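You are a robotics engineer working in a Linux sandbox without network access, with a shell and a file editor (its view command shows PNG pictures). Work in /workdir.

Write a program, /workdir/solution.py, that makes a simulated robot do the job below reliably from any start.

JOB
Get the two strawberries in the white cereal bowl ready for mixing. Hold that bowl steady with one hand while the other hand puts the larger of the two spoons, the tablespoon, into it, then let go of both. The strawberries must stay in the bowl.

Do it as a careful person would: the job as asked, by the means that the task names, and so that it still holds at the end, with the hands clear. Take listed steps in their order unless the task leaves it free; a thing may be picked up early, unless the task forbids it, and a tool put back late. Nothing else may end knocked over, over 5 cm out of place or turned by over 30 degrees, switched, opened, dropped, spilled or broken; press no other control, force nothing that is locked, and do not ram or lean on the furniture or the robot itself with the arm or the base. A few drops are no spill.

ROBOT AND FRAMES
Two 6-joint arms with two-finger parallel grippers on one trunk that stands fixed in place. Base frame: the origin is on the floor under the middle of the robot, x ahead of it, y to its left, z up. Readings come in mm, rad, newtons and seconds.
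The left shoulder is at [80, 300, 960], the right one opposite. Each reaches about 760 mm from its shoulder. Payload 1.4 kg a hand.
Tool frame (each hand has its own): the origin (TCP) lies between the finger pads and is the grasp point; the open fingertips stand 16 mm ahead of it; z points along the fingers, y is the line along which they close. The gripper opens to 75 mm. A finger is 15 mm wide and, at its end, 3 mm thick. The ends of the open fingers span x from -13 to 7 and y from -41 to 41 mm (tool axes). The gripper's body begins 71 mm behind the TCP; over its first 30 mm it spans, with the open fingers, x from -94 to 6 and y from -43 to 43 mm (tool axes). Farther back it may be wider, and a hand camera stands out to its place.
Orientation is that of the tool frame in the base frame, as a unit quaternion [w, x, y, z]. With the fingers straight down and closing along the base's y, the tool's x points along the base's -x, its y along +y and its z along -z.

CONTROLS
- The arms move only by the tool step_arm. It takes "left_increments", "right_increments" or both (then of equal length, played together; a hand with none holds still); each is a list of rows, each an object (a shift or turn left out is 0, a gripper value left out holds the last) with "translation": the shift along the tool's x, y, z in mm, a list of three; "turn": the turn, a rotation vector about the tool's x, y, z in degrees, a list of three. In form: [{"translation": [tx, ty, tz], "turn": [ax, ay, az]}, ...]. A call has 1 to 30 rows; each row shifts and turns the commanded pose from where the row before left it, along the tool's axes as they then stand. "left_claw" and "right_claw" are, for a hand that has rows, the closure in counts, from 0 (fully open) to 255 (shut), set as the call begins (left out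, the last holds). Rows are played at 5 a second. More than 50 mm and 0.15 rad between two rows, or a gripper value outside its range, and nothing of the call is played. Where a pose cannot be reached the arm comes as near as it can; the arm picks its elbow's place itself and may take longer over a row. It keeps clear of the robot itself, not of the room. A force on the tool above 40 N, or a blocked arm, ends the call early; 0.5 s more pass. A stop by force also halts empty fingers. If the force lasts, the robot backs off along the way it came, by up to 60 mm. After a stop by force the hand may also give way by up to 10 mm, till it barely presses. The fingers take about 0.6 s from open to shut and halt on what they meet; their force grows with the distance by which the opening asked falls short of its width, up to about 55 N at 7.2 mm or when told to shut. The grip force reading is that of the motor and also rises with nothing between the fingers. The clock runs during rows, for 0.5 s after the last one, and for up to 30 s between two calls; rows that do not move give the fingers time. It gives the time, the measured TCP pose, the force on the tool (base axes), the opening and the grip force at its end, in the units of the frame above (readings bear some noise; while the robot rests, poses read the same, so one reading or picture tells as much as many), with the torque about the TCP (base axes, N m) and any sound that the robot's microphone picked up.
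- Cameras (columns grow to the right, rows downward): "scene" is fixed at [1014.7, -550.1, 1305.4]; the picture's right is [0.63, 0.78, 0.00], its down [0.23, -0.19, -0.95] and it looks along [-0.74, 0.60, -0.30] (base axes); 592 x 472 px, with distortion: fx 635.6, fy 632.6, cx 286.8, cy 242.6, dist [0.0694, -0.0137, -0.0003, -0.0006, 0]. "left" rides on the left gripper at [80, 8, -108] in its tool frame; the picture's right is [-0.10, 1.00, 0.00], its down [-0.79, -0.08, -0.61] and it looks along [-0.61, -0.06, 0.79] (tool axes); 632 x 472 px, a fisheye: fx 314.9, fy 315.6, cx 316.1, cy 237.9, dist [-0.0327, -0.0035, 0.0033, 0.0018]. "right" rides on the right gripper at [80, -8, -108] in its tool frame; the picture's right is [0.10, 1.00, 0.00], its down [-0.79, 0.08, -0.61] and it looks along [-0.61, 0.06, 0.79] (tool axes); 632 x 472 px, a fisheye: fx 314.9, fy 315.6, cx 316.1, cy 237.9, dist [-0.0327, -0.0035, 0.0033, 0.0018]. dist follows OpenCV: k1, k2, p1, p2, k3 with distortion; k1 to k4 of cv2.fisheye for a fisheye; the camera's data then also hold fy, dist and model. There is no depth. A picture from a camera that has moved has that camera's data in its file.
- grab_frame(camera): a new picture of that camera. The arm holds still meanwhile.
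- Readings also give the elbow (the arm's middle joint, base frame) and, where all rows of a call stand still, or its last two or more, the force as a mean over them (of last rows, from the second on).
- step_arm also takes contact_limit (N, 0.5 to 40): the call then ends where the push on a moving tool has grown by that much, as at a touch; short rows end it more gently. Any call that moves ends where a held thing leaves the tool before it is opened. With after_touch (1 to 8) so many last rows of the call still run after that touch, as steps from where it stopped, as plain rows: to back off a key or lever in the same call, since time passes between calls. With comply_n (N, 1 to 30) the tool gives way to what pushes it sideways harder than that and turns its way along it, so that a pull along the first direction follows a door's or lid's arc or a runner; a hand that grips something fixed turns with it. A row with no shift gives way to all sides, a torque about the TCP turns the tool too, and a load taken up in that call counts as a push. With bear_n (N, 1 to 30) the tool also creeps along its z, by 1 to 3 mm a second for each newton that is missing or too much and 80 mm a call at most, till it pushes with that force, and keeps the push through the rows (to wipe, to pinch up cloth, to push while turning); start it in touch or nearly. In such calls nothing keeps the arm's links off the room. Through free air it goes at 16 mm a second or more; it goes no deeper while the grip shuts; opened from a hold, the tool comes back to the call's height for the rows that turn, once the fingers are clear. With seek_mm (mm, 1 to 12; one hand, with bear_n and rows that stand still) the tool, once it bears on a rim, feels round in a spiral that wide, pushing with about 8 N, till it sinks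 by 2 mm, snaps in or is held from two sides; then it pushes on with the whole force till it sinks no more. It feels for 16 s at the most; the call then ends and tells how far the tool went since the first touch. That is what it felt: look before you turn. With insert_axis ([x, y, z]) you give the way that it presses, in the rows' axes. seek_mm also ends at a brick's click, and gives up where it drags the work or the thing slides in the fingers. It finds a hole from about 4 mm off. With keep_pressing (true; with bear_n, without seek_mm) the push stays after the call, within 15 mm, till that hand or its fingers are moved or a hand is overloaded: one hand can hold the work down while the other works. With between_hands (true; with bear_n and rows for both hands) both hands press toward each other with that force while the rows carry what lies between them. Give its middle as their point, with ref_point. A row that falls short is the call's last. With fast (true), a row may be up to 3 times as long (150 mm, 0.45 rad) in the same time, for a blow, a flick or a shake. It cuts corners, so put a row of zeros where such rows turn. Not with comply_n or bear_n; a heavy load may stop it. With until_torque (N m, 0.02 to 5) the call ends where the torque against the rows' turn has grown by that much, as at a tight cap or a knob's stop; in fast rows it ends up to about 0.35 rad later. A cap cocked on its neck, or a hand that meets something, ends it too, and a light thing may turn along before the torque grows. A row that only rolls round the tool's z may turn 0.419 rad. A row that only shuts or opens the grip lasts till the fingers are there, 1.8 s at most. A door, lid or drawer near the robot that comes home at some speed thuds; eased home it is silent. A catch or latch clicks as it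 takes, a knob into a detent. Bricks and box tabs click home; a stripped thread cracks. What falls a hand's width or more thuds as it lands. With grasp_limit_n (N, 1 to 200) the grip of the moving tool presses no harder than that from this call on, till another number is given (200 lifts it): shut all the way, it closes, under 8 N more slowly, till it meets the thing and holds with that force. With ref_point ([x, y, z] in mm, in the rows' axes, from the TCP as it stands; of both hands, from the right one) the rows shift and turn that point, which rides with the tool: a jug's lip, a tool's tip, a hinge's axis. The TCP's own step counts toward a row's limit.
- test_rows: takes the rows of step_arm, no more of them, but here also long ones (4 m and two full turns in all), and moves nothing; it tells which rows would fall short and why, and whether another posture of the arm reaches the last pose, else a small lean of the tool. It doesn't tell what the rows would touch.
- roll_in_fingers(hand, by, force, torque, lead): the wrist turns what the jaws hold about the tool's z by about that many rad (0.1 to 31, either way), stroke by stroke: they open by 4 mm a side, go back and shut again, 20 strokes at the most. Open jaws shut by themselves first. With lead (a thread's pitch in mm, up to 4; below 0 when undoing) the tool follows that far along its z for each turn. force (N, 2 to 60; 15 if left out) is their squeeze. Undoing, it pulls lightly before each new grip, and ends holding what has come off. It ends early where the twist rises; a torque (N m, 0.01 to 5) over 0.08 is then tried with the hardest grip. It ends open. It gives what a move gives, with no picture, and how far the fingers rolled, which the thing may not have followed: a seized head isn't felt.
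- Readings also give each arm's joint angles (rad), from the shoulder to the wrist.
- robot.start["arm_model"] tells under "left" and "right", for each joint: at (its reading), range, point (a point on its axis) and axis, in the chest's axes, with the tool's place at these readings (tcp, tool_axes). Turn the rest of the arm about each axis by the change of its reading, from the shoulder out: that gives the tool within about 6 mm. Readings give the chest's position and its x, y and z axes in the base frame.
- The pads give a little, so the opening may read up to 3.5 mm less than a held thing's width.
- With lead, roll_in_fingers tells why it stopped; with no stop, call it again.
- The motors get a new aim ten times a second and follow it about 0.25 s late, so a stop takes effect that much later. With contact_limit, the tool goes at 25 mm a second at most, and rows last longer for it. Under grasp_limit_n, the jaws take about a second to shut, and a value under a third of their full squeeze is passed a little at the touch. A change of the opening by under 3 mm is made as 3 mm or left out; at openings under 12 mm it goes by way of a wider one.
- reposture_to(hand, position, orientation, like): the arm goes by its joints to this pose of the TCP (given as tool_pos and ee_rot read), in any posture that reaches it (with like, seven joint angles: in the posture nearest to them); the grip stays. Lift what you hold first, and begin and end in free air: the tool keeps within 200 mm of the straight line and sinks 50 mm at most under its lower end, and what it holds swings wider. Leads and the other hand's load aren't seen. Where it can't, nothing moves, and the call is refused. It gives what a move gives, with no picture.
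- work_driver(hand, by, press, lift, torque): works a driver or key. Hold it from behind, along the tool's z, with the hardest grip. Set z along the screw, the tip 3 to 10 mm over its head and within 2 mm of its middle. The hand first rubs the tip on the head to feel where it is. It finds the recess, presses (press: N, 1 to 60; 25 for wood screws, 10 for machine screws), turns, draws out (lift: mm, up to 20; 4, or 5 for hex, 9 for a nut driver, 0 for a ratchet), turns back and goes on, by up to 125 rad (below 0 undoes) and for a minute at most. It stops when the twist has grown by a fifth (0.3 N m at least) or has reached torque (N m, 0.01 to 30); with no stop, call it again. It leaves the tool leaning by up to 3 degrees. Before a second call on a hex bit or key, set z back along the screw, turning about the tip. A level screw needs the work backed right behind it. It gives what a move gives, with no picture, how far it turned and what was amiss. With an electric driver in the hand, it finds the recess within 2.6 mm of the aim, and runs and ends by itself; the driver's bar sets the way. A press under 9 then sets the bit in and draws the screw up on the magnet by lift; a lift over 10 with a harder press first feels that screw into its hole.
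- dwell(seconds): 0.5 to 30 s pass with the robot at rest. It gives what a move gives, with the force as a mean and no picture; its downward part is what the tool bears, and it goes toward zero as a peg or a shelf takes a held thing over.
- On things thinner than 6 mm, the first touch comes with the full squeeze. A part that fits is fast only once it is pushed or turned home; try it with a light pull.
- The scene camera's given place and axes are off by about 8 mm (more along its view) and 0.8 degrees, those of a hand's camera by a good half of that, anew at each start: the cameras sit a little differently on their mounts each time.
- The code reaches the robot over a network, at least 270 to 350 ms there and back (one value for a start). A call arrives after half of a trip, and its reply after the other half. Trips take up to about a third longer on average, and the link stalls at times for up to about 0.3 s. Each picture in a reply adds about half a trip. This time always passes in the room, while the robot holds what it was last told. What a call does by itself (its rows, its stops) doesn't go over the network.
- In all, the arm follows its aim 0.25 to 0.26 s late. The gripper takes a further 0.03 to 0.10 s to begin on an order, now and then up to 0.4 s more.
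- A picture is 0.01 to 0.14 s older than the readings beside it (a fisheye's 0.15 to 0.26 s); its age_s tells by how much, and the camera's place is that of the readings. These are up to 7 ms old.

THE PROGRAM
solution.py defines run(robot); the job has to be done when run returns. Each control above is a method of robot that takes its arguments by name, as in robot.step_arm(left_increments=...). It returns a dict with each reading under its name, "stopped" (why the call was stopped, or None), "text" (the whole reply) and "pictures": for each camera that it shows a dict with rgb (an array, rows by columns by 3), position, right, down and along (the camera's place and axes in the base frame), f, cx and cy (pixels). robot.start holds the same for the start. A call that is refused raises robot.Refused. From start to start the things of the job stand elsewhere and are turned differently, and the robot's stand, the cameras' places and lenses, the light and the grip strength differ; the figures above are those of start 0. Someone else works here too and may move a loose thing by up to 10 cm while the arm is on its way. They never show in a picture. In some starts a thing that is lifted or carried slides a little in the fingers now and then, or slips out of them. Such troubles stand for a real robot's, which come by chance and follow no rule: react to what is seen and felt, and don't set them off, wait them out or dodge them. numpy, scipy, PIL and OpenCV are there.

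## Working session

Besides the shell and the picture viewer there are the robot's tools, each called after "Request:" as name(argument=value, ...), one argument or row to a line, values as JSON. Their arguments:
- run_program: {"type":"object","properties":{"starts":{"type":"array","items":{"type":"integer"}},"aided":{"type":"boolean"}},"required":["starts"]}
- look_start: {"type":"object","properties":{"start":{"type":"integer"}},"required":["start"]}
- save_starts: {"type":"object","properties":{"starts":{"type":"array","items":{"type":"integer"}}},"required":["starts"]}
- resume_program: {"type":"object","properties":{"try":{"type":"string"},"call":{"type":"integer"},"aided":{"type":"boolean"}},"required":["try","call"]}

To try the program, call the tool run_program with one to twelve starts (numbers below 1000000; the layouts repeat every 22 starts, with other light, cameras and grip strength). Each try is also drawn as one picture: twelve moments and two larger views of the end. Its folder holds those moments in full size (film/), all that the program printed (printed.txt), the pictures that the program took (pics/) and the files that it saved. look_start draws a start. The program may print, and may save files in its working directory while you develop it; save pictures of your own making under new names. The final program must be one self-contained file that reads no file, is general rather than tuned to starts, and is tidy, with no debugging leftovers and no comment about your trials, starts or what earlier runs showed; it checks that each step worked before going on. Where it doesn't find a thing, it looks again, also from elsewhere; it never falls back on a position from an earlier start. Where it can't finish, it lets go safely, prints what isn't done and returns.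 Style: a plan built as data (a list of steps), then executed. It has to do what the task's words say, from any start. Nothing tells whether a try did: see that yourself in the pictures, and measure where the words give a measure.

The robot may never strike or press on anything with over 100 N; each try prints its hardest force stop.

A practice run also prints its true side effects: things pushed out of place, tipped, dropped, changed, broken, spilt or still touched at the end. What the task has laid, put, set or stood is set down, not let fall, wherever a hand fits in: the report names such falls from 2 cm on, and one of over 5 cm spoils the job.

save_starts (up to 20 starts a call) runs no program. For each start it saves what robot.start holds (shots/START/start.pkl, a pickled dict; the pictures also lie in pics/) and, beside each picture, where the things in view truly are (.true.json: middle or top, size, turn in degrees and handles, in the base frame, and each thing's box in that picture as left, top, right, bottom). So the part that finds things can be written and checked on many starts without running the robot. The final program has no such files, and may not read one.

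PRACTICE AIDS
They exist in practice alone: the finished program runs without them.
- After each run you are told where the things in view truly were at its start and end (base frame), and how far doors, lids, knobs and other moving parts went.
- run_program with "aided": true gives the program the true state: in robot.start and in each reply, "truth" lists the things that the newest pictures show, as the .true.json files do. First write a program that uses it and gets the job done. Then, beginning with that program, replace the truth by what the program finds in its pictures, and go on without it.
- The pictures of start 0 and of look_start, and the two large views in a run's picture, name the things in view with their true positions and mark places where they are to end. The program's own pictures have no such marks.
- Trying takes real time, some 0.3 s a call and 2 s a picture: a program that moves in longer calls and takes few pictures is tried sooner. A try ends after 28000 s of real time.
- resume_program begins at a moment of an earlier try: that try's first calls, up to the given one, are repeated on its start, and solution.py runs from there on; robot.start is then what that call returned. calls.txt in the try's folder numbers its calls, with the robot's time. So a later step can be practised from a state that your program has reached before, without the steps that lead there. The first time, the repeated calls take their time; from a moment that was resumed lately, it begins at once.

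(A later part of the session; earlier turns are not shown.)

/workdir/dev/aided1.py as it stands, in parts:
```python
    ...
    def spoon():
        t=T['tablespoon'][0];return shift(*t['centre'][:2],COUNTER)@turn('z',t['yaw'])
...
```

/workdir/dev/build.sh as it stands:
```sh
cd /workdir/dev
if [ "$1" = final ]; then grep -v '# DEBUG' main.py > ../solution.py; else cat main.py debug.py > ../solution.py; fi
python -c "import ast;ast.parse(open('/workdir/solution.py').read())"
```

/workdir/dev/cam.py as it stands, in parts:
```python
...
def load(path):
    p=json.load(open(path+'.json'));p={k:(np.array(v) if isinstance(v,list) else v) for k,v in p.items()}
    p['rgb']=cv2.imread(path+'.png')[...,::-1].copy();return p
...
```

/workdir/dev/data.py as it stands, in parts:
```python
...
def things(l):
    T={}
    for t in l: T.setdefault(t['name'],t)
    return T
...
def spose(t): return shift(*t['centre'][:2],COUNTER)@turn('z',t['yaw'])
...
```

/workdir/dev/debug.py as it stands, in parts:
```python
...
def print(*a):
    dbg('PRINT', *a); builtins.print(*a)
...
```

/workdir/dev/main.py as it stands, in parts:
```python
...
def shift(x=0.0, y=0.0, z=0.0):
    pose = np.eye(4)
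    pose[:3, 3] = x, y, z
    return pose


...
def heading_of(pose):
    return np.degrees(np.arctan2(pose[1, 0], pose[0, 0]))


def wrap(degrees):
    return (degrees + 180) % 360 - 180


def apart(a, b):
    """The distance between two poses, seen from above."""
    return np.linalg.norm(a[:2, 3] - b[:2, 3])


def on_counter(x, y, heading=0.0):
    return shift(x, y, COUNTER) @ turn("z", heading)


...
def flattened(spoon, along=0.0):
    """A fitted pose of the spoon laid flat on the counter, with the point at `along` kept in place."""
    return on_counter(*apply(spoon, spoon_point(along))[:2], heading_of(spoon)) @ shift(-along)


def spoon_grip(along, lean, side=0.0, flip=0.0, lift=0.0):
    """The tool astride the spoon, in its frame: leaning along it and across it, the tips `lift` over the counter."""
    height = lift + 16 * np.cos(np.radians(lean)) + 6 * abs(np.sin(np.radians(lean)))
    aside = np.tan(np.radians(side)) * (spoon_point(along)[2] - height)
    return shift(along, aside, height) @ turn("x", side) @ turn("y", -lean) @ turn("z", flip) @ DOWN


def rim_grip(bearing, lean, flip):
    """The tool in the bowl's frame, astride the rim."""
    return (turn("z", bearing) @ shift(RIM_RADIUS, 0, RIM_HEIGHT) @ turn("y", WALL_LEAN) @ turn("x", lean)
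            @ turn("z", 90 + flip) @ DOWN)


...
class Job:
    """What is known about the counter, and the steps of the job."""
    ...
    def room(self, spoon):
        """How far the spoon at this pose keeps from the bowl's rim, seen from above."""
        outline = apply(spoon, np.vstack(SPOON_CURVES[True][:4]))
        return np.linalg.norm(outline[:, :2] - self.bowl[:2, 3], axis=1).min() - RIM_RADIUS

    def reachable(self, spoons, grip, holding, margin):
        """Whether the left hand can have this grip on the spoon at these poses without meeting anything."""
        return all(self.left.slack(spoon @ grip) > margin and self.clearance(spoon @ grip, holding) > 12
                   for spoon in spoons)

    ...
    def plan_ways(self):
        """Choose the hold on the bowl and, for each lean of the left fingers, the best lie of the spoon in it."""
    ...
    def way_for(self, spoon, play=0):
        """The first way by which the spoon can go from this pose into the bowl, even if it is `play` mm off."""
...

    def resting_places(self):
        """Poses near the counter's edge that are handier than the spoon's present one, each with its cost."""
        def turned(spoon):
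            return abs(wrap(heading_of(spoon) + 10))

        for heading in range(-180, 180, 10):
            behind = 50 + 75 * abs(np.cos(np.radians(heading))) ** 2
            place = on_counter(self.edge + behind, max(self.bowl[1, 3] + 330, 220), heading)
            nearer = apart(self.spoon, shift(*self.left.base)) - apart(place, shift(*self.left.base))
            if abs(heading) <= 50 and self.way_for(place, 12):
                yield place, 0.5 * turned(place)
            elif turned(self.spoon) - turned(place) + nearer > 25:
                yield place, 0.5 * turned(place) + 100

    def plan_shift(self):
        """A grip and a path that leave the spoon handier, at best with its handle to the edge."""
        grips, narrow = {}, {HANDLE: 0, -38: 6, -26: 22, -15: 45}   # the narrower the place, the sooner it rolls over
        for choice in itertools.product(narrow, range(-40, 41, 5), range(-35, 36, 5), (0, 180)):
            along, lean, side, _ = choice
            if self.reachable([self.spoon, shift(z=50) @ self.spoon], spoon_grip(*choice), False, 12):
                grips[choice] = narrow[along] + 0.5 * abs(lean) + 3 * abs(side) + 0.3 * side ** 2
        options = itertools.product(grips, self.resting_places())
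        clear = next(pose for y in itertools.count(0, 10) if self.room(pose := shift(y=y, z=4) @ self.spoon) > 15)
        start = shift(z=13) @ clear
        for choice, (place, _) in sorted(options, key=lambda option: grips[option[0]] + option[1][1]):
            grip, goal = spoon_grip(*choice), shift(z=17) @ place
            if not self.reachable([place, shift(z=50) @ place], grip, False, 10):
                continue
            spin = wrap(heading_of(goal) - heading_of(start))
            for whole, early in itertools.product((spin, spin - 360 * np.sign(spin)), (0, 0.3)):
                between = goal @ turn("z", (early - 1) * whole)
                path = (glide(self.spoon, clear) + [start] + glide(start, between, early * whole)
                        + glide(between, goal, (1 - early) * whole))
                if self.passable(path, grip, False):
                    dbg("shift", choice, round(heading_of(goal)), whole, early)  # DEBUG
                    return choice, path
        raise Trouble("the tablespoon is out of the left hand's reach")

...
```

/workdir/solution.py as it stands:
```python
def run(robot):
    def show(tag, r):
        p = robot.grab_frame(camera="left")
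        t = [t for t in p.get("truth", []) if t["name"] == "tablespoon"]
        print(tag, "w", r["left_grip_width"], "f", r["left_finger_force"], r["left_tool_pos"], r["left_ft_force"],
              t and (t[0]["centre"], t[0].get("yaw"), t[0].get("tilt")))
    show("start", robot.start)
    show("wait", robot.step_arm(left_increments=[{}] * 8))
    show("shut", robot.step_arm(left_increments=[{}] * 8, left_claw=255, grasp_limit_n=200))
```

Request:
resume_program(
  try="020_start1004",
  call=19,
  aided=true,
)

```text
start 1004: the program ran to its end; ended at 44 s after 5 calls; force stops 0; side effects: spoon is still touched; picture: runs/023_start1004/film.png
truly, at the start (base frame, mm): tablespoon middle [488.0, 67.0, 910.0], turned 172.0 degrees; dessert bowl middle [500.0, -150.0, 934.0], turned -90.0 degrees; strawberry middle [482.0, -157.0, 921.0], turned -62.0 degrees; right island cupboard door middle [429.0, -229.0, 511.0], turned to 0.0 degrees (shut 0.0, open 108.0); left island cupboard door middle [429.0, 129.0, 511.0], turned to 0.0 degrees (shut 0.0, open 108.0); top cutlery unit drawer middle [628.0, 532.0, 780.0], slid to 0.0 (shut 0.0, open 475.0)
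truly, at the end (base frame, mm): tablespoon middle [499.0, 75.0, 922.0], turned 159.0 degrees; dessert bowl middle [500.0, -150.0, 934.0], turned -90.0 degrees; strawberry middle [516.0, -136.0, 921.0], turned -79.0 degrees; strawberry middle [482.0, -157.0, 921.0], turned -62.0 degrees; strawberry slice middle [766.0, -43.0, 958.0], turned 0.0 degrees; strawberry slice middle [777.0, -27.0, 956.0], turned 157.0 degrees; strawberry slice middle [776.0, -66.0, 956.0], turned 68.0 degrees; strawberry slice middle [772.0, -86.0, 964.0], turned -121.0 degrees; strawberry slice middle [791.0, -46.0, 954.0], turned -1.0 degrees; strawberry slice middle [804.0, -41.0, 959.0], turned -82.0 degrees; strawberry slice middle [807.0, -18.0, 956.0], turned 110.0 degrees; strawberry slice middle [815.0, -9.0, 951.0], turned -86.0 degrees; cutting board middle [800.0, -50.0, 909.0], turned -90.0 degrees; glass bowl middle [807.0, -46.0, 943.0], turned -90.0 degrees; strawberry slice middle [796.0, -80.0, 958.0], turned 11.0 degrees; strawberry slice middle [822.0, -55.0, 960.0], turned 126.0 degrees
truly, parts that move: right island cupboard door turns from 0 (shut) to 108 (open) degrees: 0 at the start, 0 to 0 on the way, 0 at the end; left island cupboard door turns from 0 (shut) to 108 (open) degrees: 0 at the start, 0 to 0 on the way, 0 at the end; top cutlery unit drawer slides from 0 (shut) to 475 (open) mm: 0 at the start, 0 to 0 on the way, 0 at the end; top utensil unit drawer slides from 0 (shut) to 475 (open) mm: 0 at the start, 0 to 0 on the way, 0 at the end
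start w 28.0 f 0.5 [548.2, 60.3, 918.3] [6.9, -3.6, 4.1] ([488.0, 67.0, 910.0], 172.0, 4)
wait w 28.0 f 0.1 [548.1, 60.3, 918.3] [6.6, -3.8, 3.5] ([488.0, 67.0, 910.0], 172.0, 4)
shut w 0.8 f 50.2 [553.6, 56.6, 931.0] [-0.2, -1.3, 3.1] ([499.0, 75.0, 922.0], 159.0, 86)
```

Request:
resume_program(
  try="020_start1009",
  call=19,
  aided=true,
)

```text
start 1009: the program ran to its end; ended at 45 s after 5 calls; force stops 0; side effects: spoon is still touched; picture: runs/024_start1009/film.png
truly, at the start (base frame, mm): tablespoon middle [550.0, 121.0, 910.0], turned 101.0 degrees; dessert bowl middle [600.0, -200.0, 934.0], turned -90.0 degrees; strawberry middle [582.0, -207.0, 921.0], turned -62.0 degrees; strawberry middle [616.0, -186.0, 921.0], turned -79.0 degrees; top cutlery unit drawer middle [728.0, 482.0, 780.0], slid to 0.0 (shut 0.0, open 475.0); right island cupboard door middle [529.0, -279.0, 511.0], turned to 0.0 degrees (shut 0.0, open 108.0)
truly, at the end (base frame, mm): tablespoon middle [542.0, 116.0, 923.0], turned 116.0 degrees; dessert bowl middle [600.0, -200.0, 934.0], turned -90.0 degrees; strawberry middle [616.0, -186.0, 921.0], turned -79.0 degrees; strawberry middle [582.0, -207.0, 921.0], turned -62.0 degrees; strawberry slice middle [866.0, -93.0, 958.0], turned 0.0 degrees; strawberry slice middle [877.0, -77.0, 956.0], turned 157.0 degrees; cutting board middle [900.0, -100.0, 909.0], turned -90.0 degrees; glass bowl middle [907.0, -96.0, 943.0], turned -90.0 degrees; strawberry top middle [928.0, 190.0, 907.0], turned -90.0 degrees; strawberry slice middle [935.0, -98.0, 970.0], turned -155.0 degrees; left island cupboard door middle [529.0, 79.0, 511.0], turned to 0.0 degrees (shut 0.0, open 108.0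); clamshell lid middle [965.0, 196.0, 913.0], turned to 180.0 degrees (shut 0.0, open 180.0); strawberry top middle [963.0, 230.0, 911.0], turned -90.0 degrees
truly, parts that move: top cutlery unit drawer slides from 0 (shut) to 475 (open) mm: 0 at the start, 0 to 0 on the way, 0 at the end; right island cupboard door turns from 0 (shut) to 108 (open) degrees: 0 at the start, 0 to 0 on the way, 0 at the end; clamshell lid turns from 0 (shut) to 180 (open) degrees: 180 at the start, 180 to 180 on the way, 180 at the end; left island cupboard door turns from 0 (shut) to 108 (open) degrees: 0 at the start, 0 to 0 on the way, 0 at the end
start w 28.1 f 0.1 [564.1, 69.1, 916.7] [0.3, -1.0, 1.4] ([550.0, 121.0, 910.0], 101.0, 4)
wait w 28.1 f 0.1 [564.0, 69.3, 916.4] [0.9, -1.0, 1.5] ([550.0, 121.0, 910.0], 101.0, 4)
shut w 1.3 f 50.3 [566.4, 68.2, 917.9] [0.8, -0.1, 0.8] ([542.0, 116.0, 923.0], 116.0, 80)
```

```bash
cd /workdir && cp dev/final_v1.py solution.py && cd dev && cat t_plan.py && cat t_mc.py
```

```text
from data import *
import data,time,sys
msgs=[]
data.dbg=lambda *a:msgs.append(a)
for i in range(22):
    class Rb: start=pickle.load(open(f'/workdir/shots/{i}/start.pkl','rb'))
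    T=things(json.load(open(f'/workdir/shots/{i}/pics/000_scene.true.json'))['things'])
    j=Job(Rb);j.bowl=bpose(T['dessert bowl']);j.edge=j.bowl[0,3]-155;j.spoon=spose(T['tablespoon']);msgs.clear();t0=time.time()
    try:
        j.plan_ways()
        for k in range(4):
            w=j.way_for(j.spoon,10)
            if w: break
            c,path=j.plan_shift();j.spoon=flattened(path[-1])
    except Trouble as e: w=e
    print(i,T['dessert bowl']['centre'][:2],T['tablespoon']['centre'][:2],T['tablespoon']['yaw'],msgs[0][1],j.ways[:1],[(m[1],m[2],round(m[3]),m[4]) for m in msgs if m[0]=='shift'],w,round(time.time()-t0,1))
from data import *
import data,time,sys
from multiprocessing import Pool
msgs=[]
data.dbg=lambda *a:msgs.append(a)
def one(a):
    i,seed,mode=a
    rng=np.random.default_rng(seed*100+i)
    class Rb: start=pickle.load(open(f'/workdir/shots/{i}/start.pkl','rb'))
    T=things(json.load(open(f'/workdir/shots/{i}/pics/000_scene.true.json'))['things'])
    j=Job(Rb);j.bowl=on_counter(*(np.array(T['dessert bowl']['centre'][:2])+(5,0)));j.edge=j.bowl[0,3]-157;s0=shift(5)@spose(T['tablespoon']);msgs.clear();t0=time.time()
    b0=j.bowl
    while True:
        a=rng.uniform(0,7);d=rng.uniform(50,100)
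        if mode=='spoon': j.spoon=shift(d*np.cos(a),d*np.sin(a))@s0
        if mode=='slip': j.spoon=shift(rng.normal(0,30),rng.normal(0,40))@on_counter(b0[0,3]-35,b0[1,3]+210,rng.normal(-50,50))
        if mode=='bowl': j.spoon=s0;j.bowl=shift(d*np.cos(a),d*np.sin(a))@b0
        if j.room(j.spoon)>-22 and j.spoon[0,3]>j.edge+30 and j.edge+60<j.bowl[0,3]<j.edge+205: break
    s=j.spoon;room=j.room(s)
    try:
        j.plan_ways()
        for k in range(4):
            w=j.way_for(j.spoon,10)
            if w: break
            c,path=j.plan_shift();j.spoon=flattened(path[-1])
    except Trouble as e: w=str(e)
    return i,(j.bowl[:2,3].round().tolist(),s[:2,3].round().tolist(),round(heading_of(s)),round(room)),[m[1] for m in msgs if m[0]=='shift'],w,round(time.time()-t0,1)
if __name__=='__main__':
    R=Pool(2).map(one,[(i,k,sys.argv[1]) for i in range(22) for k in range(int(sys.argv[2]))])
    bad=[r for r in R if not isinstance(r[3],tuple)]
    print(len(bad),'of',len(R),'max time',max(r[4] for r in R),'shifts',np.bincount([len(r[2]) for r in R]),'side>=15',sum(any(abs(c[2])>=15 for c in r[2]) for r in R))
    for r in bad[:25]: print(r)
```

```bash
cd /workdir/dev && cp main.py main_v6.py && cat > t_chain.py <<'EOF'
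from data import *
import data,time,sys
from multiprocessing import Pool
msgs=[]
data.dbg=lambda *a:msgs.append(a)
def one(a):
    i,seed,mode=a
    rng=np.random.default_rng(seed*100+i)
    class Rb: start=pickle.load(open(f'/workdir/shots/{i}/start.pkl','rb'))
    T=things(json.load(open(f'/workdir/shots/{i}/pics/000_scene.true.json'))['things'])
    j=Job(Rb);j.bowl=on_counter(*(np.array(T['dessert bowl']['centre'][:2])+(5,0)));j.edge=j.bowl[0,3]-158;s0=shift(4)@spose(T['tablespoon']);msgs.clear();t0=time.time()
    b0=j.bowl
    while True:
        a=rng.uniform(0,7);d=rng.uniform(50,100)
        if mode=='plain': j.spoon=s0;break
        if mode=='spoon': j.spoon=shift(d*np.cos(a),d*np.sin(a))@s0
        if mode=='slip': j.spoon=shift(rng.normal(0,30),rng.normal(0,40))@on_counter(b0[0,3]-35,b0[1,3]+210,rng.normal(-50,50))
        if j.room(j.spoon)>-22 and j.spoon[0,3]>j.edge+30: break
    s=j.spoon;ch=[]
    try:
        j.plan_ways()
        for k in range(5):
            w=j.way_for(j.spoon,10)
            if w: break
            c,path=j.plan_shift();j.spoon=flattened(path[-1]);ch.append((tuple(int(x) for x in c),round(heading_of(j.spoon)),round(j.spoon[0,3]-j.edge)))
    except Trouble as e: w=str(e)
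    return i,(s[:2,3].round().tolist(),round(heading_of(s)),round(s[0,3]-j.edge)),ch,w,round(time.time()-t0,1)
if __name__=='__main__':
    mode=sys.argv[1]
    R=Pool(2).map(one,[(i,k,mode) for i in range(22) for k in range(int(sys.argv[2]))],1)
    bad=[r for r in R if not isinstance(r[3],tuple)]
    S=[c for r in R for c in r[2]]
    print(mode,len(bad),'failed of',len(R),'max time',max(r[4] for r in R),'shifts',np.bincount([len(r[2]) for r in R]),'side 10:',sum(abs(c[0][2])==10 for c in S),'side>=15:',sum(abs(c[0][2])>=15 for c in S),
          'low',sum(c[0][0]+40+.4*c[0][1]<-12 for c in S),'narrow',sum(c[0][0]+40+.4*c[0][1]>16 for c in S),'edge<70',sum(c[2]<70 for c in S),'edge<90',sum(c[2]<90 for c in S),'of',len(S))
    for r in ([r for r in R if r[2]] if mode=='plain' else bad[:10]): print(*r)
EOF
head -12 data.py; export OMP_NUM_THREADS=1; python t_chain.py plain 1; python t_chain.py spoon 6; python t_chain.py slip 4
```

```text
import glob,pickle,json,numpy as np,os
exec(open('/workdir/dev/main.py').read())
def dbg(*a):pass
OUTLINES=SPOON_CURVES
class H:
    def __init__(s,pose,width): s.pose,s.width=pose,width
def things(l):
    T={}
    for t in l: T.setdefault(t['name'],t)
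    return T
def scene_set(ids):
    for i in ids:
plain 0 failed of 22 max time 0.7 shifts [11 10  1] side 10: 2 side>=15: 0 low 7 narrow 0 edge<70 2 edge<90 7 of 12
0 ([517.0, 151.0], -126, 70) [((-52, 5, 10, 0), -30, 106)] (63, -57, 20) 0.4
1 ([536.0, 95.0], -137, 189) [((-52, -15, 10, 0), -50, 81)] (51, -57, 20) 0.3
2 ([472.0, 227.0], -129, 125) [((-52, -15, 0, 180), 50, 81)] (45, -57, 20) 0.3
4 ([522.0, 73.0], 39, 175) [((-52, 25, -5, 0), -10, 123)] (45, -57, 20) 0.3
7 ([477.0, 105.0], -136, 130) [((-52, 0, 5, 0), -10, 123)] (45, -57, 20) 0.3
9 ([435.0, 180.0], 170, 88) [((-52, -10, 0, 180), 50, 81)] (51, -57, 20) 0.3
11 ([383.0, 148.0], 78, 86) [((-52, 0, 0, 0), -10, 123)] (45, -62, 20) 0.3
14 ([492.0, 67.0], 172, 145) [((-52, -30, 0, 180), -90, 50)] (45, -57, 14) 0.3
15 ([424.0, 220.0], 174, 77) [((-52, -5, 5, 180), 50, 81)] (42, -62, 20) 0.3
18 ([460.0, 232.0], -152, 113) [((-52, -10, 0, 180), 50, 81)] (45, -57, 20) 0.3
19 ([554.0, 121.0], 101, 107) [((-38, -40, -5, 180), 80, 52), ((-52, 15, -5, 0), -10, 123)] (72, -47, 20) 0.7
spoon 0 failed of 132 max time 0.8 shifts [51 74  7] side 10: 11 side>=15: 13 low 31 narrow 2 edge<70 25 edge<90 41 of 88
slip 0 failed of 88 max time 0.4 shifts [64 24] side 10: 1 side>=15: 4 low 5 narrow 0 edge<70 2 edge<90 5 of 24
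```

```bash
cd /workdir/dev && python - <<'EOF'
s = open('main.py').read()
def rep(a, b):
    global s
    assert s.count(a) == 1, (s.count(a), a)
    s = s.replace(a, b)

rep('''def rim_grip(bearing, lean, flip):''', '''def shifting_grips():
    """Arguments for spoon_grip, each after its cost, the surest first.

    The spoon rolls over if it is pinched where its handle is low or narrow, or by fingers that lean across it.
    """
    grips = []
    for grip in itertools.product(range(-52, -11, 8), range(-40, 41, 5), range(-35, 36, 5), (0, 180)):
        along, lean, side, _ = grip
        forward = along + 40 + 0.4 * lean       # of the place where the handle is both high and wide enough
        if forward > -5:
            grips.append((0.1 * forward ** 2 + 0.5 * abs(lean) + 3 * abs(side) + 0.3 * side ** 2, grip))
    return sorted(grips)


SHIFTING_GRIPS = shifting_grips()


def rim_grip(bearing, lean, flip):''')

a = s.index('    def resting_places(self):'); b = s.index('        clear = next(pose for y in')
s = s[:a] + '''    def grips_at(self, spoon):
        """The (cost, grip) pairs by which the left hand can lift the spoon from this pose, the surest first."""
        return ((cost, grip) for cost, grip in SHIFTING_GRIPS
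                if self.reachable([spoon, shift(z=50) @ spoon], spoon_grip(*grip), False, 12))

    def resting_places(self):
        """Handier poses than the spoon's present one, each after its cost; near the edge it may slide off."""
        def turned(spoon):
            return abs(wrap(heading_of(spoon) + 10))

        for heading, margin in itertools.product(range(-180, 180, 10), (100, 80, 60)):
            behind = margin + (125 - margin) * np.cos(np.radians(heading)) ** 2
            place = on_counter(self.edge + behind, max(self.bowl[1, 3] + 330, 220), heading)
            cost = 0.5 * turned(place) + 0.06 * max(105 - behind, 0) ** 2
            nearer = apart(self.spoon, shift(*self.left.base)) - apart(place, shift(*self.left.base))
            if abs(heading) <= 90 and self.way_for(place, 12):
                yield cost, place
            elif turned(self.spoon) - turned(place) + nearer > 25:
                yield cost + 100 + next(self.grips_at(place), (999,))[0], place

    def plan_shift(self):
        """A grip and a path that leave the spoon handier, at best with its handle to the edge."""
        options = itertools.product(self.grips_at(self.spoon), self.resting_places())
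''' + s[b:]
rep('''        for choice, (place, _) in sorted(options, key=lambda option: grips[option[0]] + option[1][1]):''',
    '''        for (_, choice), (_, place) in sorted(options, key=lambda option: option[0][0] + option[1][0]):''')
open('main.py', 'w').write(s)
EOF
export OMP_NUM_THREADS=1; python t_chain.py plain 1; python t_chain.py spoon 6; python t_chain.py slip 4
```

```text
plain 0 failed of 22 max time 1.5 shifts [11 10  1] side 10: 1 side>=15: 1 low 0 narrow 0 edge<70 0 edge<90 1 of 12
0 ([517.0, 151.0], -126, 70) [((-44, 5, 10, 0), -40, 98)] (63, -57, 20) 0.8
1 ([536.0, 95.0], -137, 189) [((-36, -20, 5, 0), -80, 101)] (45, -57, 14) 0.6
2 ([472.0, 227.0], -129, 125) [((-36, -10, 0, 180), 50, 110)] (45, -57, 20) 0.5
4 ([522.0, 73.0], 39, 175) [((-52, 25, -5, 0), -10, 124)] (45, -57, 20) 0.5
7 ([477.0, 105.0], -136, 130) [((-44, 0, 5, 0), -10, 124)] (45, -57, 20) 0.5
9 ([435.0, 180.0], 170, 88) [((-36, -10, 0, 180), 50, 110)] (45, -57, 14) 0.5
11 ([383.0, 148.0], 78, 86) [((-44, 0, 0, 0), -10, 124)] (45, -62, 20) 0.5
14 ([492.0, 67.0], 172, 145) [((-28, -25, 0, 180), 70, 85)] (45, -57, 14) 0.6
15 ([424.0, 220.0], 174, 77) [((-36, -5, 0, 180), -60, 106)] (42, -62, 20) 0.5
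18 ([460.0, 232.0], -152, 113) [((-36, -10, 0, 180), 50, 110)] (45, -57, 20) 0.5
19 ([554.0, 121.0], 101, 107) [((-20, -35, 0, 0), 100, 101), ((-44, 5, -15, 0), 20, 117)] (72, -47, 20) 1.5
spoon 0 failed of 132 max time 1.5 shifts [51 75  6] side 10: 15 side>=15: 14 low 0 narrow 1 edge<70 0 edge<90 3 of 87
slip 0 failed of 88 max time 0.8 shifts [64 24] side 10: 1 side>=15: 4 low 0 narrow 0 edge<70 0 edge<90 0 of 24
```

```bash
cd /workdir/dev && bash build.sh && awk 'length>120 && !/# DEBUG/{print FNR": "length}' main.py
```

```text
(no output)
```

Request:
run_program(
  starts=[1004,1009,1008,1005,264,265,266,273,278,283],
  aided=true,
)

```text
start 1004: the program ran to its end; ended at 155 s after 77 calls; force stops 0; side effects: none; picture: runs/025_start1004/film.png
truly, at the start (base frame, mm): tablespoon middle [488.0, 67.0, 910.0], turned 172.0 degrees; dessert bowl middle [500.0, -150.0, 934.0], turned -90.0 degrees; strawberry middle [482.0, -157.0, 921.0], turned -62.0 degrees; right island cupboard door middle [429.0, -229.0, 511.0], turned to 0.0 degrees (shut 0.0, open 108.0); left island cupboard door middle [429.0, 129.0, 511.0], turned to 0.0 degrees (shut 0.0, open 108.0); top cutlery unit drawer middle [628.0, 532.0, 780.0], slid to 0.0 (shut 0.0, open 475.0)
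truly, at the end (base frame, mm): tablespoon middle [481.0, -109.0, 956.0], turned -59.0 degrees; dessert bowl middle [504.0, -154.0, 934.0], turned -96.0 degrees; strawberry middle [490.0, -172.0, 921.0], turned -67.0 degrees; strawberry middle [520.0, -140.0, 921.0], turned -83.0 degrees; strawberry slice middle [772.0, -86.0, 964.0], turned -121.0 degrees; strawberry slice middle [766.0, -43.0, 958.0], turned 0.0 degrees; strawberry slice middle [776.0, -66.0, 956.0], turned 68.0 degrees; strawberry slice middle [796.0, -80.0, 958.0], turned 11.0 degrees; strawberry slice middle [777.0, -27.0, 956.0], turned 157.0 degrees; strawberry slice middle [791.0, -46.0, 954.0], turned -1.0 degrees; strawberry slice middle [804.0, -41.0, 959.0], turned -82.0 degrees; strawberry slice middle [816.0, -78.0, 955.0], turned -32.0 degrees; glass bowl middle [807.0, -46.0, 943.0], turned -90.0 degrees; cutting board middle [800.0, -50.0, 909.0], turned -90.0 degrees; strawberry slice middle [822.0, -55.0, 960.0], turned 126.0 degrees; strawberry slice middle [807.0, -18.0, 956.0], turned 110.0 degrees
truly, parts that move: right island cupboard door turns from 0 (shut) to 108 (open) degrees: 0 at the start, 0 to 0 on the way, 0 at the end; left island cupboard door turns from 0 (shut) to 108 (open) degrees: 0 at the start, 0 to 0 on the way, 0 at the end; top cutlery unit drawer slides from 0 (shut) to 475 (open) mm: 0 at the start, 0 to 0 on the way, 0 at the end; top utensil unit drawer slides from 0 (shut) to 475 (open) mm: 0 at the start, 0 to 0 on the way, 0 at the end; clamshell lid turns from 0 (shut) to 180 (open) degrees: 180 at the start, 180 to 180 on the way, 180 at the end
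Done: the tablespoon is in the bowl with the strawberries.

start 1009: the program ran to its end; ended at 234 s after 124 calls; force stops 0; side effects: none; picture: runs/025_start1009/film.png
truly, at the start (base frame, mm): tablespoon middle [550.0, 121.0, 910.0], turned 101.0 degrees; dessert bowl middle [600.0, -200.0, 934.0], turned -90.0 degrees; strawberry middle [582.0, -207.0, 921.0], turned -62.0 degrees; strawberry middle [616.0, -186.0, 921.0], turned -79.0 degrees; top cutlery unit drawer middle [728.0, 482.0, 780.0], slid to 0.0 (shut 0.0, open 475.0); right island cupboard door middle [529.0, -279.0, 511.0], turned to 0.0 degrees (shut 0.0, open 108.0)
truly, at the end (base frame, mm): tablespoon middle [572.0, -169.0, 954.0], turned -47.0 degrees; dessert bowl middle [604.0, -202.0, 934.0], turned -95.0 degrees; strawberry middle [583.0, -204.0, 921.0], turned -81.0 degrees; strawberry middle [620.0, -185.0, 920.0], turned -87.0 degrees; strawberry slice middle [866.0, -93.0, 958.0], turned 0.0 degrees; strawberry slice middle [877.0, -77.0, 956.0], turned 157.0 degrees; glass bowl middle [907.0, -96.0, 943.0], turned -90.0 degrees; cutting board middle [900.0, -100.0, 909.0], turned -90.0 degrees; strawberry slice middle [907.0, -68.0, 956.0], turned 110.0 degrees; strawberry slice middle [935.0, -98.0, 970.0], turned -155.0 degrees; teaspoon middle [815.0, -500.0, 907.0], turned -15.0 degrees
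truly, parts that move: top cutlery unit drawer slides from 0 (shut) to 475 (open) mm: 0 at the start, 0 to 0 on the way, 0 at the end; right island cupboard door turns from 0 (shut) to 108 (open) degrees: 0 at the start, 0 to 0 on the way, 0 at the end; clamshell lid turns from 0 (shut) to 180 (open) degrees: 180 at the start, 180 to 180 on the way, 180 at the end; left island cupboard door turns from 0 (shut) to 108 (open) degrees: 0 at the start, 0 to 0 on the way, 0 at the end; second cutlery unit drawer slides from 0 (shut) to 475 (open) mm: 0 at the start, 0 to 0 on the way, 0 at the end
Done: the tablespoon is in the bowl with the strawberries.

start 1008: the program ran to its end; ended at 186 s after 89 calls; force stops 0; side effects: none; picture: runs/025_start1008/film.png
truly, at the start (base frame, mm): tablespoon middle [456.0, 232.0, 910.0], turned -152.0 degrees; dessert bowl middle [500.0, -100.0, 934.0], turned -90.0 degrees; strawberry middle [482.0, -107.0, 921.0], turned -62.0 degrees; top cutlery unit drawer middle [628.0, 582.0, 780.0], slid to 0.0 (shut 0.0, open 475.0); right island cupboard door middle [429.0, -179.0, 511.0], turned to 0.0 degrees (shut 0.0, open 108.0)
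truly, at the end (base frame, mm): tablespoon middle [478.0, -57.0, 955.0], turned -55.0 degrees; dessert bowl middle [502.0, -98.0, 934.0], turned -91.0 degrees; strawberry middle [486.0, -113.0, 921.0], turned -60.0 degrees; strawberry middle [517.0, -84.0, 921.0], turned -76.0 degrees; strawberry slice middle [772.0, -36.0, 964.0], turned -121.0 degrees; strawberry slice middle [766.0, 7.0, 958.0], turned 0.0 degrees; strawberry slice middle [776.0, -16.0, 956.0], turned 68.0 degrees; strawberry slice middle [796.0, -30.0, 958.0], turned 11.0 degrees; strawberry slice middle [777.0, 23.0, 956.0], turned 157.0 degrees; strawberry slice middle [804.0, 9.0, 959.0], turned -82.0 degrees; strawberry slice middle [790.0, 38.0, 950.0], turned -47.0 degrees; strawberry slice middle [816.0, -28.0, 955.0], turned -32.0 degrees; glass bowl middle [807.0, 4.0, 943.0], turned -90.0 degrees; cutting board middle [800.0, 0.0, 909.0], turned -90.0 degrees; strawberry slice middle [822.0, -5.0, 960.0], turned 126.0 degrees; strawberry slice middle [807.0, 32.0, 956.0], turned 110.0 degrees
truly, parts that move: top cutlery unit drawer slides from 0 (shut) to 475 (open) mm: 0 at the start, 0 to 0 on the way, 0 at the end; right island cupboard door turns from 0 (shut) to 108 (open) degrees: 0 at the start, 0 to 0 on the way, 0 at the end; top utensil unit drawer slides from 0 (shut) to 475 (open) mm: 0 at the start, 0 to 0 on the way, 0 at the end; clamshell lid turns from 0 (shut) to 180 (open) degrees: 180 at the start, 180 to 180 on the way, 180 at the end
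Could not lay the tablespoon handy: the tablespoon is no longer where it lay.
Done: the tablespoon is in the bowl with the strawberries.

start 1005: the program ran to its end; ended at 354 s after 178 calls; force stops 0; side effects: none; picture: runs/025_start1005/film.png
truly, at the start (base frame, mm): tablespoon middle [420.0, 220.0, 910.0], turned 174.0 degrees; dessert bowl middle [500.0, -50.0, 934.0], turned -90.0 degrees; strawberry middle [482.0, -57.0, 921.0], turned -62.0 degrees; right island cupboard door middle [429.0, -129.0, 511.0], turned to 0.0 degrees (shut 0.0, open 108.0); top cutlery unit drawer middle [628.0, 632.0, 780.0], slid to 0.0 (shut 0.0, open 475.0); top utensil unit drawer middle [628.0, -532.0, 780.0], slid to 0.0 (shut 0.0, open 475.0)
truly, at the end (base frame, mm): tablespoon middle [486.0, -7.0, 954.0], turned -59.0 degrees; dessert bowl middle [502.0, -47.0, 934.0], turned -92.0 degrees; strawberry middle [489.0, -64.0, 921.0], turned -48.0 degrees; strawberry middle [517.0, -33.0, 921.0], turned -77.0 degrees; strawberry slice middle [772.0, 14.0, 964.0], turned -121.0 degrees; strawberry slice middle [804.0, 59.0, 959.0], turned -82.0 degrees; glass bowl middle [807.0, 54.0, 943.0], turned -90.0 degrees; cutting board middle [800.0, 50.0, 909.0], turned -90.0 degrees; strawberry slice middle [822.0, 45.0, 960.0], turned 126.0 degrees; strawberry slice middle [807.0, 82.0, 956.0], turned 110.0 degrees; strawberry slice middle [835.0, 52.0, 970.0], turned -155.0 degrees; teaspoon middle [715.0, -350.0, 907.0], turned -15.0 degrees; strawberry slice middle [837.0, 69.0, 955.0], turned 4.0 degrees; strawberry slice middle [844.0, 66.0, 960.0], turned 86.0 degrees
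truly, parts that move: right island cupboard door turns from 0 (shut) to 108 (open) degrees: 0 at the start, 0 to 0 on the way, 0 at the end; top cutlery unit drawer slides from 0 (shut) to 475 (open) mm: 0 at the start, 0 to 0 on the way, 0 at the end; top utensil unit drawer slides from 0 (shut) to 475 (open) mm: 0 at the start, 0 to 0 on the way, 0 at the end; clamshell lid turns from 0 (shut) to 180 (open) degrees: 180 at the start, 180 to 180 on the way, 180 at the end
Could not lay the tablespoon handy: the tablespoon is no longer where it lay.
Could not lay the tablespoon handy: the left arm stopped in row 8 (left hand): the held thing left the tool; the commanded pose is now the measured one.
Could not lay the tablespoon handy: the left arm stopped in row 3 (left hand): the held thing left the tool; the commanded pose is now the measured one.
Could not bring the tablespoon over the bowl: the left arm stopped in row 3 (left hand): the held thing left the tool; the commanded pose is now the measured one.
Could not confirm what is in the bowl: it does not show the tablespoon.
Done: the tablespoon is in the bowl with the strawberries.

start 264: the program ran to its end; ended at 182 s after 95 calls; force stops 0; side effects: none; picture: runs/025_start264/film.png
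truly, at the start (base frame, mm): tablespoon middle [513.0, 151.0, 910.0], turned -126.0 degrees; dessert bowl middle [600.0, -100.0, 934.0], turned -90.0 degrees; strawberry middle [582.0, -107.0, 921.0], turned -62.0 degrees; left island cupboard door middle [529.0, 179.0, 511.0], turned to 0.0 degrees (shut 0.0, open 108.0); right island cupboard door middle [529.0, -179.0, 511.0], turned to 0.0 degrees (shut 0.0, open 108.0); top utensil unit drawer middle [728.0, -582.0, 780.0], slid to 0.0 (shut 0.0, open 475.0); top cutlery unit drawer middle [728.0, 582.0, 780.0], slid to 0.0 (shut 0.0, open 475.0)
truly, at the end (base frame, mm): tablespoon middle [582.0, -66.0, 954.0], turned -62.0 degrees; dessert bowl middle [603.0, -104.0, 934.0], turned -93.0 degrees; strawberry middle [584.0, -102.0, 923.0], turned -79.0 degrees; strawberry middle [619.0, -94.0, 920.0], turned -80.0 degrees; strawberry slice middle [872.0, -36.0, 964.0], turned -121.0 degrees; glass bowl middle [907.0, 4.0, 943.0], turned -90.0 degrees; cutting board middle [900.0, 0.0, 909.0], turned -90.0 degrees; strawberry slice middle [907.0, 32.0, 956.0], turned 110.0 degrees; strawberry slice middle [935.0, 2.0, 970.0], turned -155.0 degrees; teaspoon middle [815.0, -400.0, 907.0], turned -15.0 degrees
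truly, parts that move: left island cupboard door turns from 0 (shut) to 108 (open) degrees: 0 at the start, 0 to 0 on the way, 0 at the end; right island cupboard door turns from 0 (shut) to 108 (open) degrees: 0 at the start, 0 to 0 on the way, 0 at the end; top utensil unit drawer slides from 0 (shut) to 475 (open) mm: 0 at the start, 0 to 0 on the way, 0 at the end; top cutlery unit drawer slides from 0 (shut) to 475 (open) mm: 0 at the start, 0 to 0 on the way, 0 at the end; clamshell lid turns from 0 (shut) to 180 (open) degrees: 180 at the start, 180 to 180 on the way, 180 at the end
Done: the tablespoon is in the bowl with the strawberries.

start 265: the program ran to its end; ended at 157 s after 80 calls; force stops 0; side effects: none; picture: runs/025_start265/film.png
truly, at the start (base frame, mm): tablespoon middle [532.0, 95.0, 910.0], turned -137.0 degrees; dessert bowl middle [500.0, -150.0, 934.0], turned -90.0 degrees; strawberry middle [482.0, -157.0, 921.0], turned -62.0 degrees; right island cupboard door middle [429.0, -229.0, 511.0], turned to 0.0 degrees (shut 0.0, open 108.0); left island cupboard door middle [429.0, 129.0, 511.0], turned to 0.0 degrees (shut 0.0, open 108.0); top cutlery unit drawer middle [628.0, 532.0, 780.0], slid to 0.0 (shut 0.0, open 475.0)
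truly, at the end (base frame, mm): tablespoon middle [482.0, -109.0, 954.0], turned -63.0 degrees; dessert bowl middle [501.0, -150.0, 934.0], turned -92.0 degrees; strawberry middle [481.0, -157.0, 921.0], turned -64.0 degrees; strawberry middle [516.0, -136.0, 921.0], turned -74.0 degrees; strawberry slice middle [772.0, -86.0, 964.0], turned -121.0 degrees; strawberry slice middle [766.0, -43.0, 958.0], turned 0.0 degrees; strawberry slice middle [777.0, -27.0, 956.0], turned 157.0 degrees; strawberry slice middle [804.0, -41.0, 959.0], turned -82.0 degrees; glass bowl middle [807.0, -46.0, 943.0], turned -90.0 degrees; cutting board middle [800.0, -50.0, 909.0], turned -90.0 degrees; strawberry slice middle [807.0, -18.0, 956.0], turned 110.0 degrees; strawberry slice middle [822.0, -55.0, 960.0], turned 126.0 degrees; strawberry slice middle [835.0, -48.0, 970.0], turned -155.0 degrees; strawberry slice middle [837.0, -31.0, 955.0], turned 4.0 degrees; strawberry slice middle [844.0, -34.0, 960.0], turned 86.0 degrees; teaspoon middle [715.0, -450.0, 907.0], turned -15.0 degrees
truly, parts that move: right island cupboard door turns from 0 (shut) to 108 (open) degrees: 0 at the start, 0 to 0 on the way, 0 at the end; left island cupboard door turns from 0 (shut) to 108 (open) degrees: 0 at the start, 0 to 0 on the way, 0 at the end; top cutlery unit drawer slides from 0 (shut) to 475 (open) mm: 0 at the start, 0 to 0 on the way, 0 at the end; top utensil unit drawer slides from 0 (shut) to 475 (open) mm: 0 at the start, 0 to 0 on the way, 0 at the end; clamshell lid turns from 0 (shut) to 180 (open) degrees: 180 at the start, 180 to 180 on the way, 180 at the end
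Done: the tablespoon is in the bowl with the strawberries.

start 266: the program ran to its end; ended at 313 s after 158 calls; force stops 0; side effects: none; picture: runs/025_start266/film.png
truly, at the start (base frame, mm): tablespoon middle [468.0, 227.0, 910.0], turned -129.0 degrees; dessert bowl middle [500.0, -100.0, 934.0], turned -90.0 degrees; strawberry middle [482.0, -107.0, 921.0], turned -62.0 degrees; strawberry middle [516.0, -86.0, 921.0], turned -79.0 degrees; right island cupboard door middle [429.0, -179.0, 511.0], turned to 0.0 degrees (shut 0.0, open 108.0); left island cupboard door middle [429.0, 179.0, 511.0], turned to 0.0 degrees (shut 0.0, open 108.0)
truly, at the end (base frame, mm): tablespoon middle [474.0, -69.0, 954.0], turned -45.0 degrees; dessert bowl middle [504.0, -99.0, 934.0], turned -96.0 degrees; strawberry middle [490.0, -118.0, 922.0], turned -69.0 degrees; strawberry middle [519.0, -85.0, 921.0], turned -81.0 degrees; strawberry slice middle [772.0, -36.0, 964.0], turned -121.0 degrees; strawberry slice middle [777.0, 23.0, 956.0], turned 157.0 degrees; strawberry slice middle [804.0, 9.0, 959.0], turned -82.0 degrees; glass bowl middle [807.0, 4.0, 943.0], turned -90.0 degrees; cutting board middle [800.0, 0.0, 909.0], turned -90.0 degrees; strawberry slice middle [807.0, 32.0, 956.0], turned 110.0 degrees; strawberry slice middle [835.0, 2.0, 970.0], turned -155.0 degrees; strawberry slice middle [837.0, 19.0, 955.0], turned 4.0 degrees; teaspoon middle [715.0, -400.0, 907.0], turned -15.0 degrees; strawberry slice middle [844.0, 16.0, 960.0], turned 86.0 degrees
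truly, parts that move: right island cupboard door turns from 0 (shut) to 108 (open) degrees: 0 at the start, 0 to 0 on the way, 0 at the end; left island cupboard door turns from 0 (shut) to 108 (open) degrees: 0 at the start, 0 to 0 on the way, 0 at the end; top cutlery unit drawer slides from 0 (shut) to 475 (open) mm: 0 at the start, 0 to 0 on the way, 0 at the end; top utensil unit drawer slides from 0 (shut) to 475 (open) mm: 0 at the start, 0 to 0 on the way, 0 at the end; clamshell lid turns from 0 (shut) to 180 (open) degrees: 180 at the start, 180 to 180 on the way, 180 at the end
Could not bring the tablespoon over the bowl: the left arm stopped in row 3 (left hand): the held thing left the tool; the commanded pose is now the measured one.
Could not confirm what is in the bowl: it does not show the tablespoon.
Could not bring the tablespoon over the bowl: the left arm stopped in row 3 (left hand): the held thing left the tool; the commanded pose is now the measured one.
Could not confirm what is in the bowl: it does not show the tablespoon.
Done: the tablespoon is in the bowl with the strawberries.

start 273: the program ran to its end; ended at 277 s after 138 calls; force stops 0; side effects: none; picture: runs/025_start273/film.png
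truly, at the start (base frame, mm): tablespoon middle [431.0, 180.0, 910.0], turned 170.0 degrees; dessert bowl middle [500.0, -150.0, 934.0], turned -90.0 degrees; strawberry middle [482.0, -157.0, 921.0], turned -62.0 degrees; top cutlery unit drawer middle [628.0, 532.0, 780.0], slid to 0.0 (shut 0.0, open 475.0); right island cupboard door middle [429.0, -229.0, 511.0], turned to 0.0 degrees (shut 0.0, open 108.0); second cutlery unit drawer middle [628.0, 532.0, 637.0], slid to 0.0 (shut 0.0, open 475.0)
truly, at the end (base frame, mm): tablespoon middle [473.0, -117.0, 954.0], turned -51.0 degrees; dessert bowl middle [500.0, -152.0, 934.0], turned -93.0 degrees; strawberry middle [480.0, -155.0, 921.0], turned -60.0 degrees; strawberry middle [516.0, -137.0, 921.0], turned -79.0 degrees; strawberry slice middle [772.0, -86.0, 964.0], turned -121.0 degrees; strawberry slice middle [804.0, -41.0, 959.0], turned -82.0 degrees; glass bowl middle [807.0, -46.0, 943.0], turned -90.0 degrees; cutting board middle [800.0, -50.0, 909.0], turned -90.0 degrees; strawberry slice middle [807.0, -18.0, 956.0], turned 110.0 degrees; strawberry slice middle [835.0, -48.0, 970.0], turned -155.0 degrees; strawberry slice middle [844.0, -34.0, 960.0], turned 86.0 degrees; teaspoon middle [715.0, -450.0, 907.0], turned -15.0 degrees
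truly, parts that move: top cutlery unit drawer slides from 0 (shut) to 475 (open) mm: 0 at the start, 0 to 0 on the way, 0 at the end; right island cupboard door turns from 0 (shut) to 108 (open) degrees: 0 at the start, 0 to 0 on the way, 0 at the end; second cutlery unit drawer slides from 0 (shut) to 475 (open) mm: 0 at the start, 0 to 0 on the way, 0 at the end; top utensil unit drawer slides from 0 (shut) to 475 (open) mm: 0 at the start, 0 to 0 on the way, 0 at the end; clamshell lid turns from 0 (shut) to 180 (open) degrees: 180 at the start, 180 to 180 on the way, 180 at the end; left island cupboard door turns from 0 (shut) to 108 (open) degrees: 0 at the start, 0 to 0 on the way, 0 at the end
Could not lay the tablespoon handy: the tablespoon is no longer where it lay.
Could not bring the tablespoon over the bowl: the left arm stopped in row 5 (left hand): the held thing left the tool; the commanded pose is now the measured one.
Could not confirm what is in the bowl: it does not show the tablespoon.
Done: the tablespoon is in the bowl with the strawberries.

start 278: the program ran to its end; ended at 239 s after 116 calls; force stops 0; side effects: none; picture: runs/025_start278/film.png
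truly, at the start (base frame, mm): tablespoon middle [488.0, 67.0, 910.0], turned 172.0 degrees; dessert bowl middle [500.0, -150.0, 934.0], turned -90.0 degrees; strawberry middle [482.0, -157.0, 921.0], turned -62.0 degrees; right island cupboard door middle [429.0, -229.0, 511.0], turned to 0.0 degrees (shut 0.0, open 108.0); left island cupboard door middle [429.0, 129.0, 511.0], turned to 0.0 degrees (shut 0.0, open 108.0)
truly, at the end (base frame, mm): tablespoon middle [461.0, -104.0, 958.0], turned -82.0 degrees; dessert bowl middle [501.0, -148.0, 934.0], turned -91.0 degrees; strawberry middle [495.0, -166.0, 921.0], turned -76.0 degrees; strawberry middle [517.0, -135.0, 921.0], turned -81.0 degrees; strawberry slice middle [772.0, -86.0, 964.0], turned -121.0 degrees; strawberry slice middle [777.0, -27.0, 956.0], turned 157.0 degrees; strawberry slice middle [804.0, -41.0, 959.0], turned -82.0 degrees; glass bowl middle [807.0, -46.0, 943.0], turned -90.0 degrees; cutting board middle [800.0, -50.0, 909.0], turned -90.0 degrees; strawberry slice middle [807.0, -18.0, 956.0], turned 110.0 degrees; strawberry slice middle [822.0, -55.0, 960.0], turned 126.0 degrees; strawberry slice middle [835.0, -48.0, 970.0], turned -155.0 degrees; strawberry slice middle [837.0, -31.0, 955.0], turned 4.0 degrees; teaspoon middle [715.0, -450.0, 907.0], turned -15.0 degrees; strawberry slice middle [844.0, -34.0, 960.0], turned 86.0 degrees
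truly, parts that move: right island cupboard door turns from 0 (shut) to 108 (open) degrees: 0 at the start, 0 to 0 on the way, 0 at the end; left island cupboard door turns from 0 (shut) to 108 (open) degrees: 0 at the start, 0 to 0 on the way, 0 at the end; top cutlery unit drawer slides from 0 (shut) to 475 (open) mm: 0 at the start, 0 to 0 on the way, 0 at the end; top utensil unit drawer slides from 0 (shut) to 475 (open) mm: 0 at the start, 0 to 0 on the way, 0 at the end; clamshell lid turns from 0 (shut) to 180 (open) degrees: 180 at the start, 180 to 180 on the way, 180 at the end
Could not lay the tablespoon handy: the tablespoon is no longer where it lay.
Could not lay the tablespoon handy: the left arm stopped in row 11 (left hand): the held thing left the tool; the commanded pose is now the measured one.
Done: the tablespoon is in the bowl with the strawberries.

start 283: the program ran to its end; ended at 259 s after 133 calls; force stops 0; side effects: none; picture: runs/025_start283/film.png
truly, at the start (base frame, mm): tablespoon middle [550.0, 121.0, 910.0], turned 101.0 degrees; dessert bowl middle [600.0, -200.0, 934.0], turned -90.0 degrees; strawberry middle [582.0, -207.0, 921.0], turned -62.0 degrees; strawberry middle [616.0, -186.0, 921.0], turned -79.0 degrees; top cutlery unit drawer middle [728.0, 482.0, 780.0], slid to 0.0 (shut 0.0, open 475.0); right island cupboard door middle [529.0, -279.0, 511.0], turned to 0.0 degrees (shut 0.0, open 108.0)
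truly, at the end (base frame, mm): tablespoon middle [575.0, -167.0, 954.0], turned -50.0 degrees; dessert bowl middle [602.0, -199.0, 934.0], turned -92.0 degrees; strawberry middle [589.0, -218.0, 921.0], turned -67.0 degrees; strawberry middle [618.0, -185.0, 921.0], turned -82.0 degrees; glass bowl middle [907.0, -96.0, 943.0], turned -90.0 degrees; cutting board middle [900.0, -100.0, 909.0], turned -90.0 degrees; strawberry slice middle [907.0, -68.0, 956.0], turned 110.0 degrees; strawberry slice middle [935.0, -98.0, 970.0], turned -155.0 degrees; teaspoon middle [815.0, -500.0, 907.0], turned -15.0 degrees
truly, parts that move: top cutlery unit drawer slides from 0 (shut) to 475 (open) mm: 0 at the start, 0 to 0 on the way, 0 at the end; right island cupboard door turns from 0 (shut) to 108 (open) degrees: 0 at the start, 0 to 0 on the way, 0 at the end; clamshell lid turns from 0 (shut) to 180 (open) degrees: 180 at the start, 180 to 180 on the way, 180 at the end; left island cupboard door turns from 0 (shut) to 108 (open) degrees: 0 at the start, 0 to 0 on the way, 0 at the end; second cutlery unit drawer slides from 0 (shut) to 475 (open) mm: 0 at the start, 0 to 0 on the way, 0 at the end
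Could not lay the tablespoon handy: the tablespoon is no longer where it lay.
Done: the tablespoon is in the bowl with the strawberries.
```

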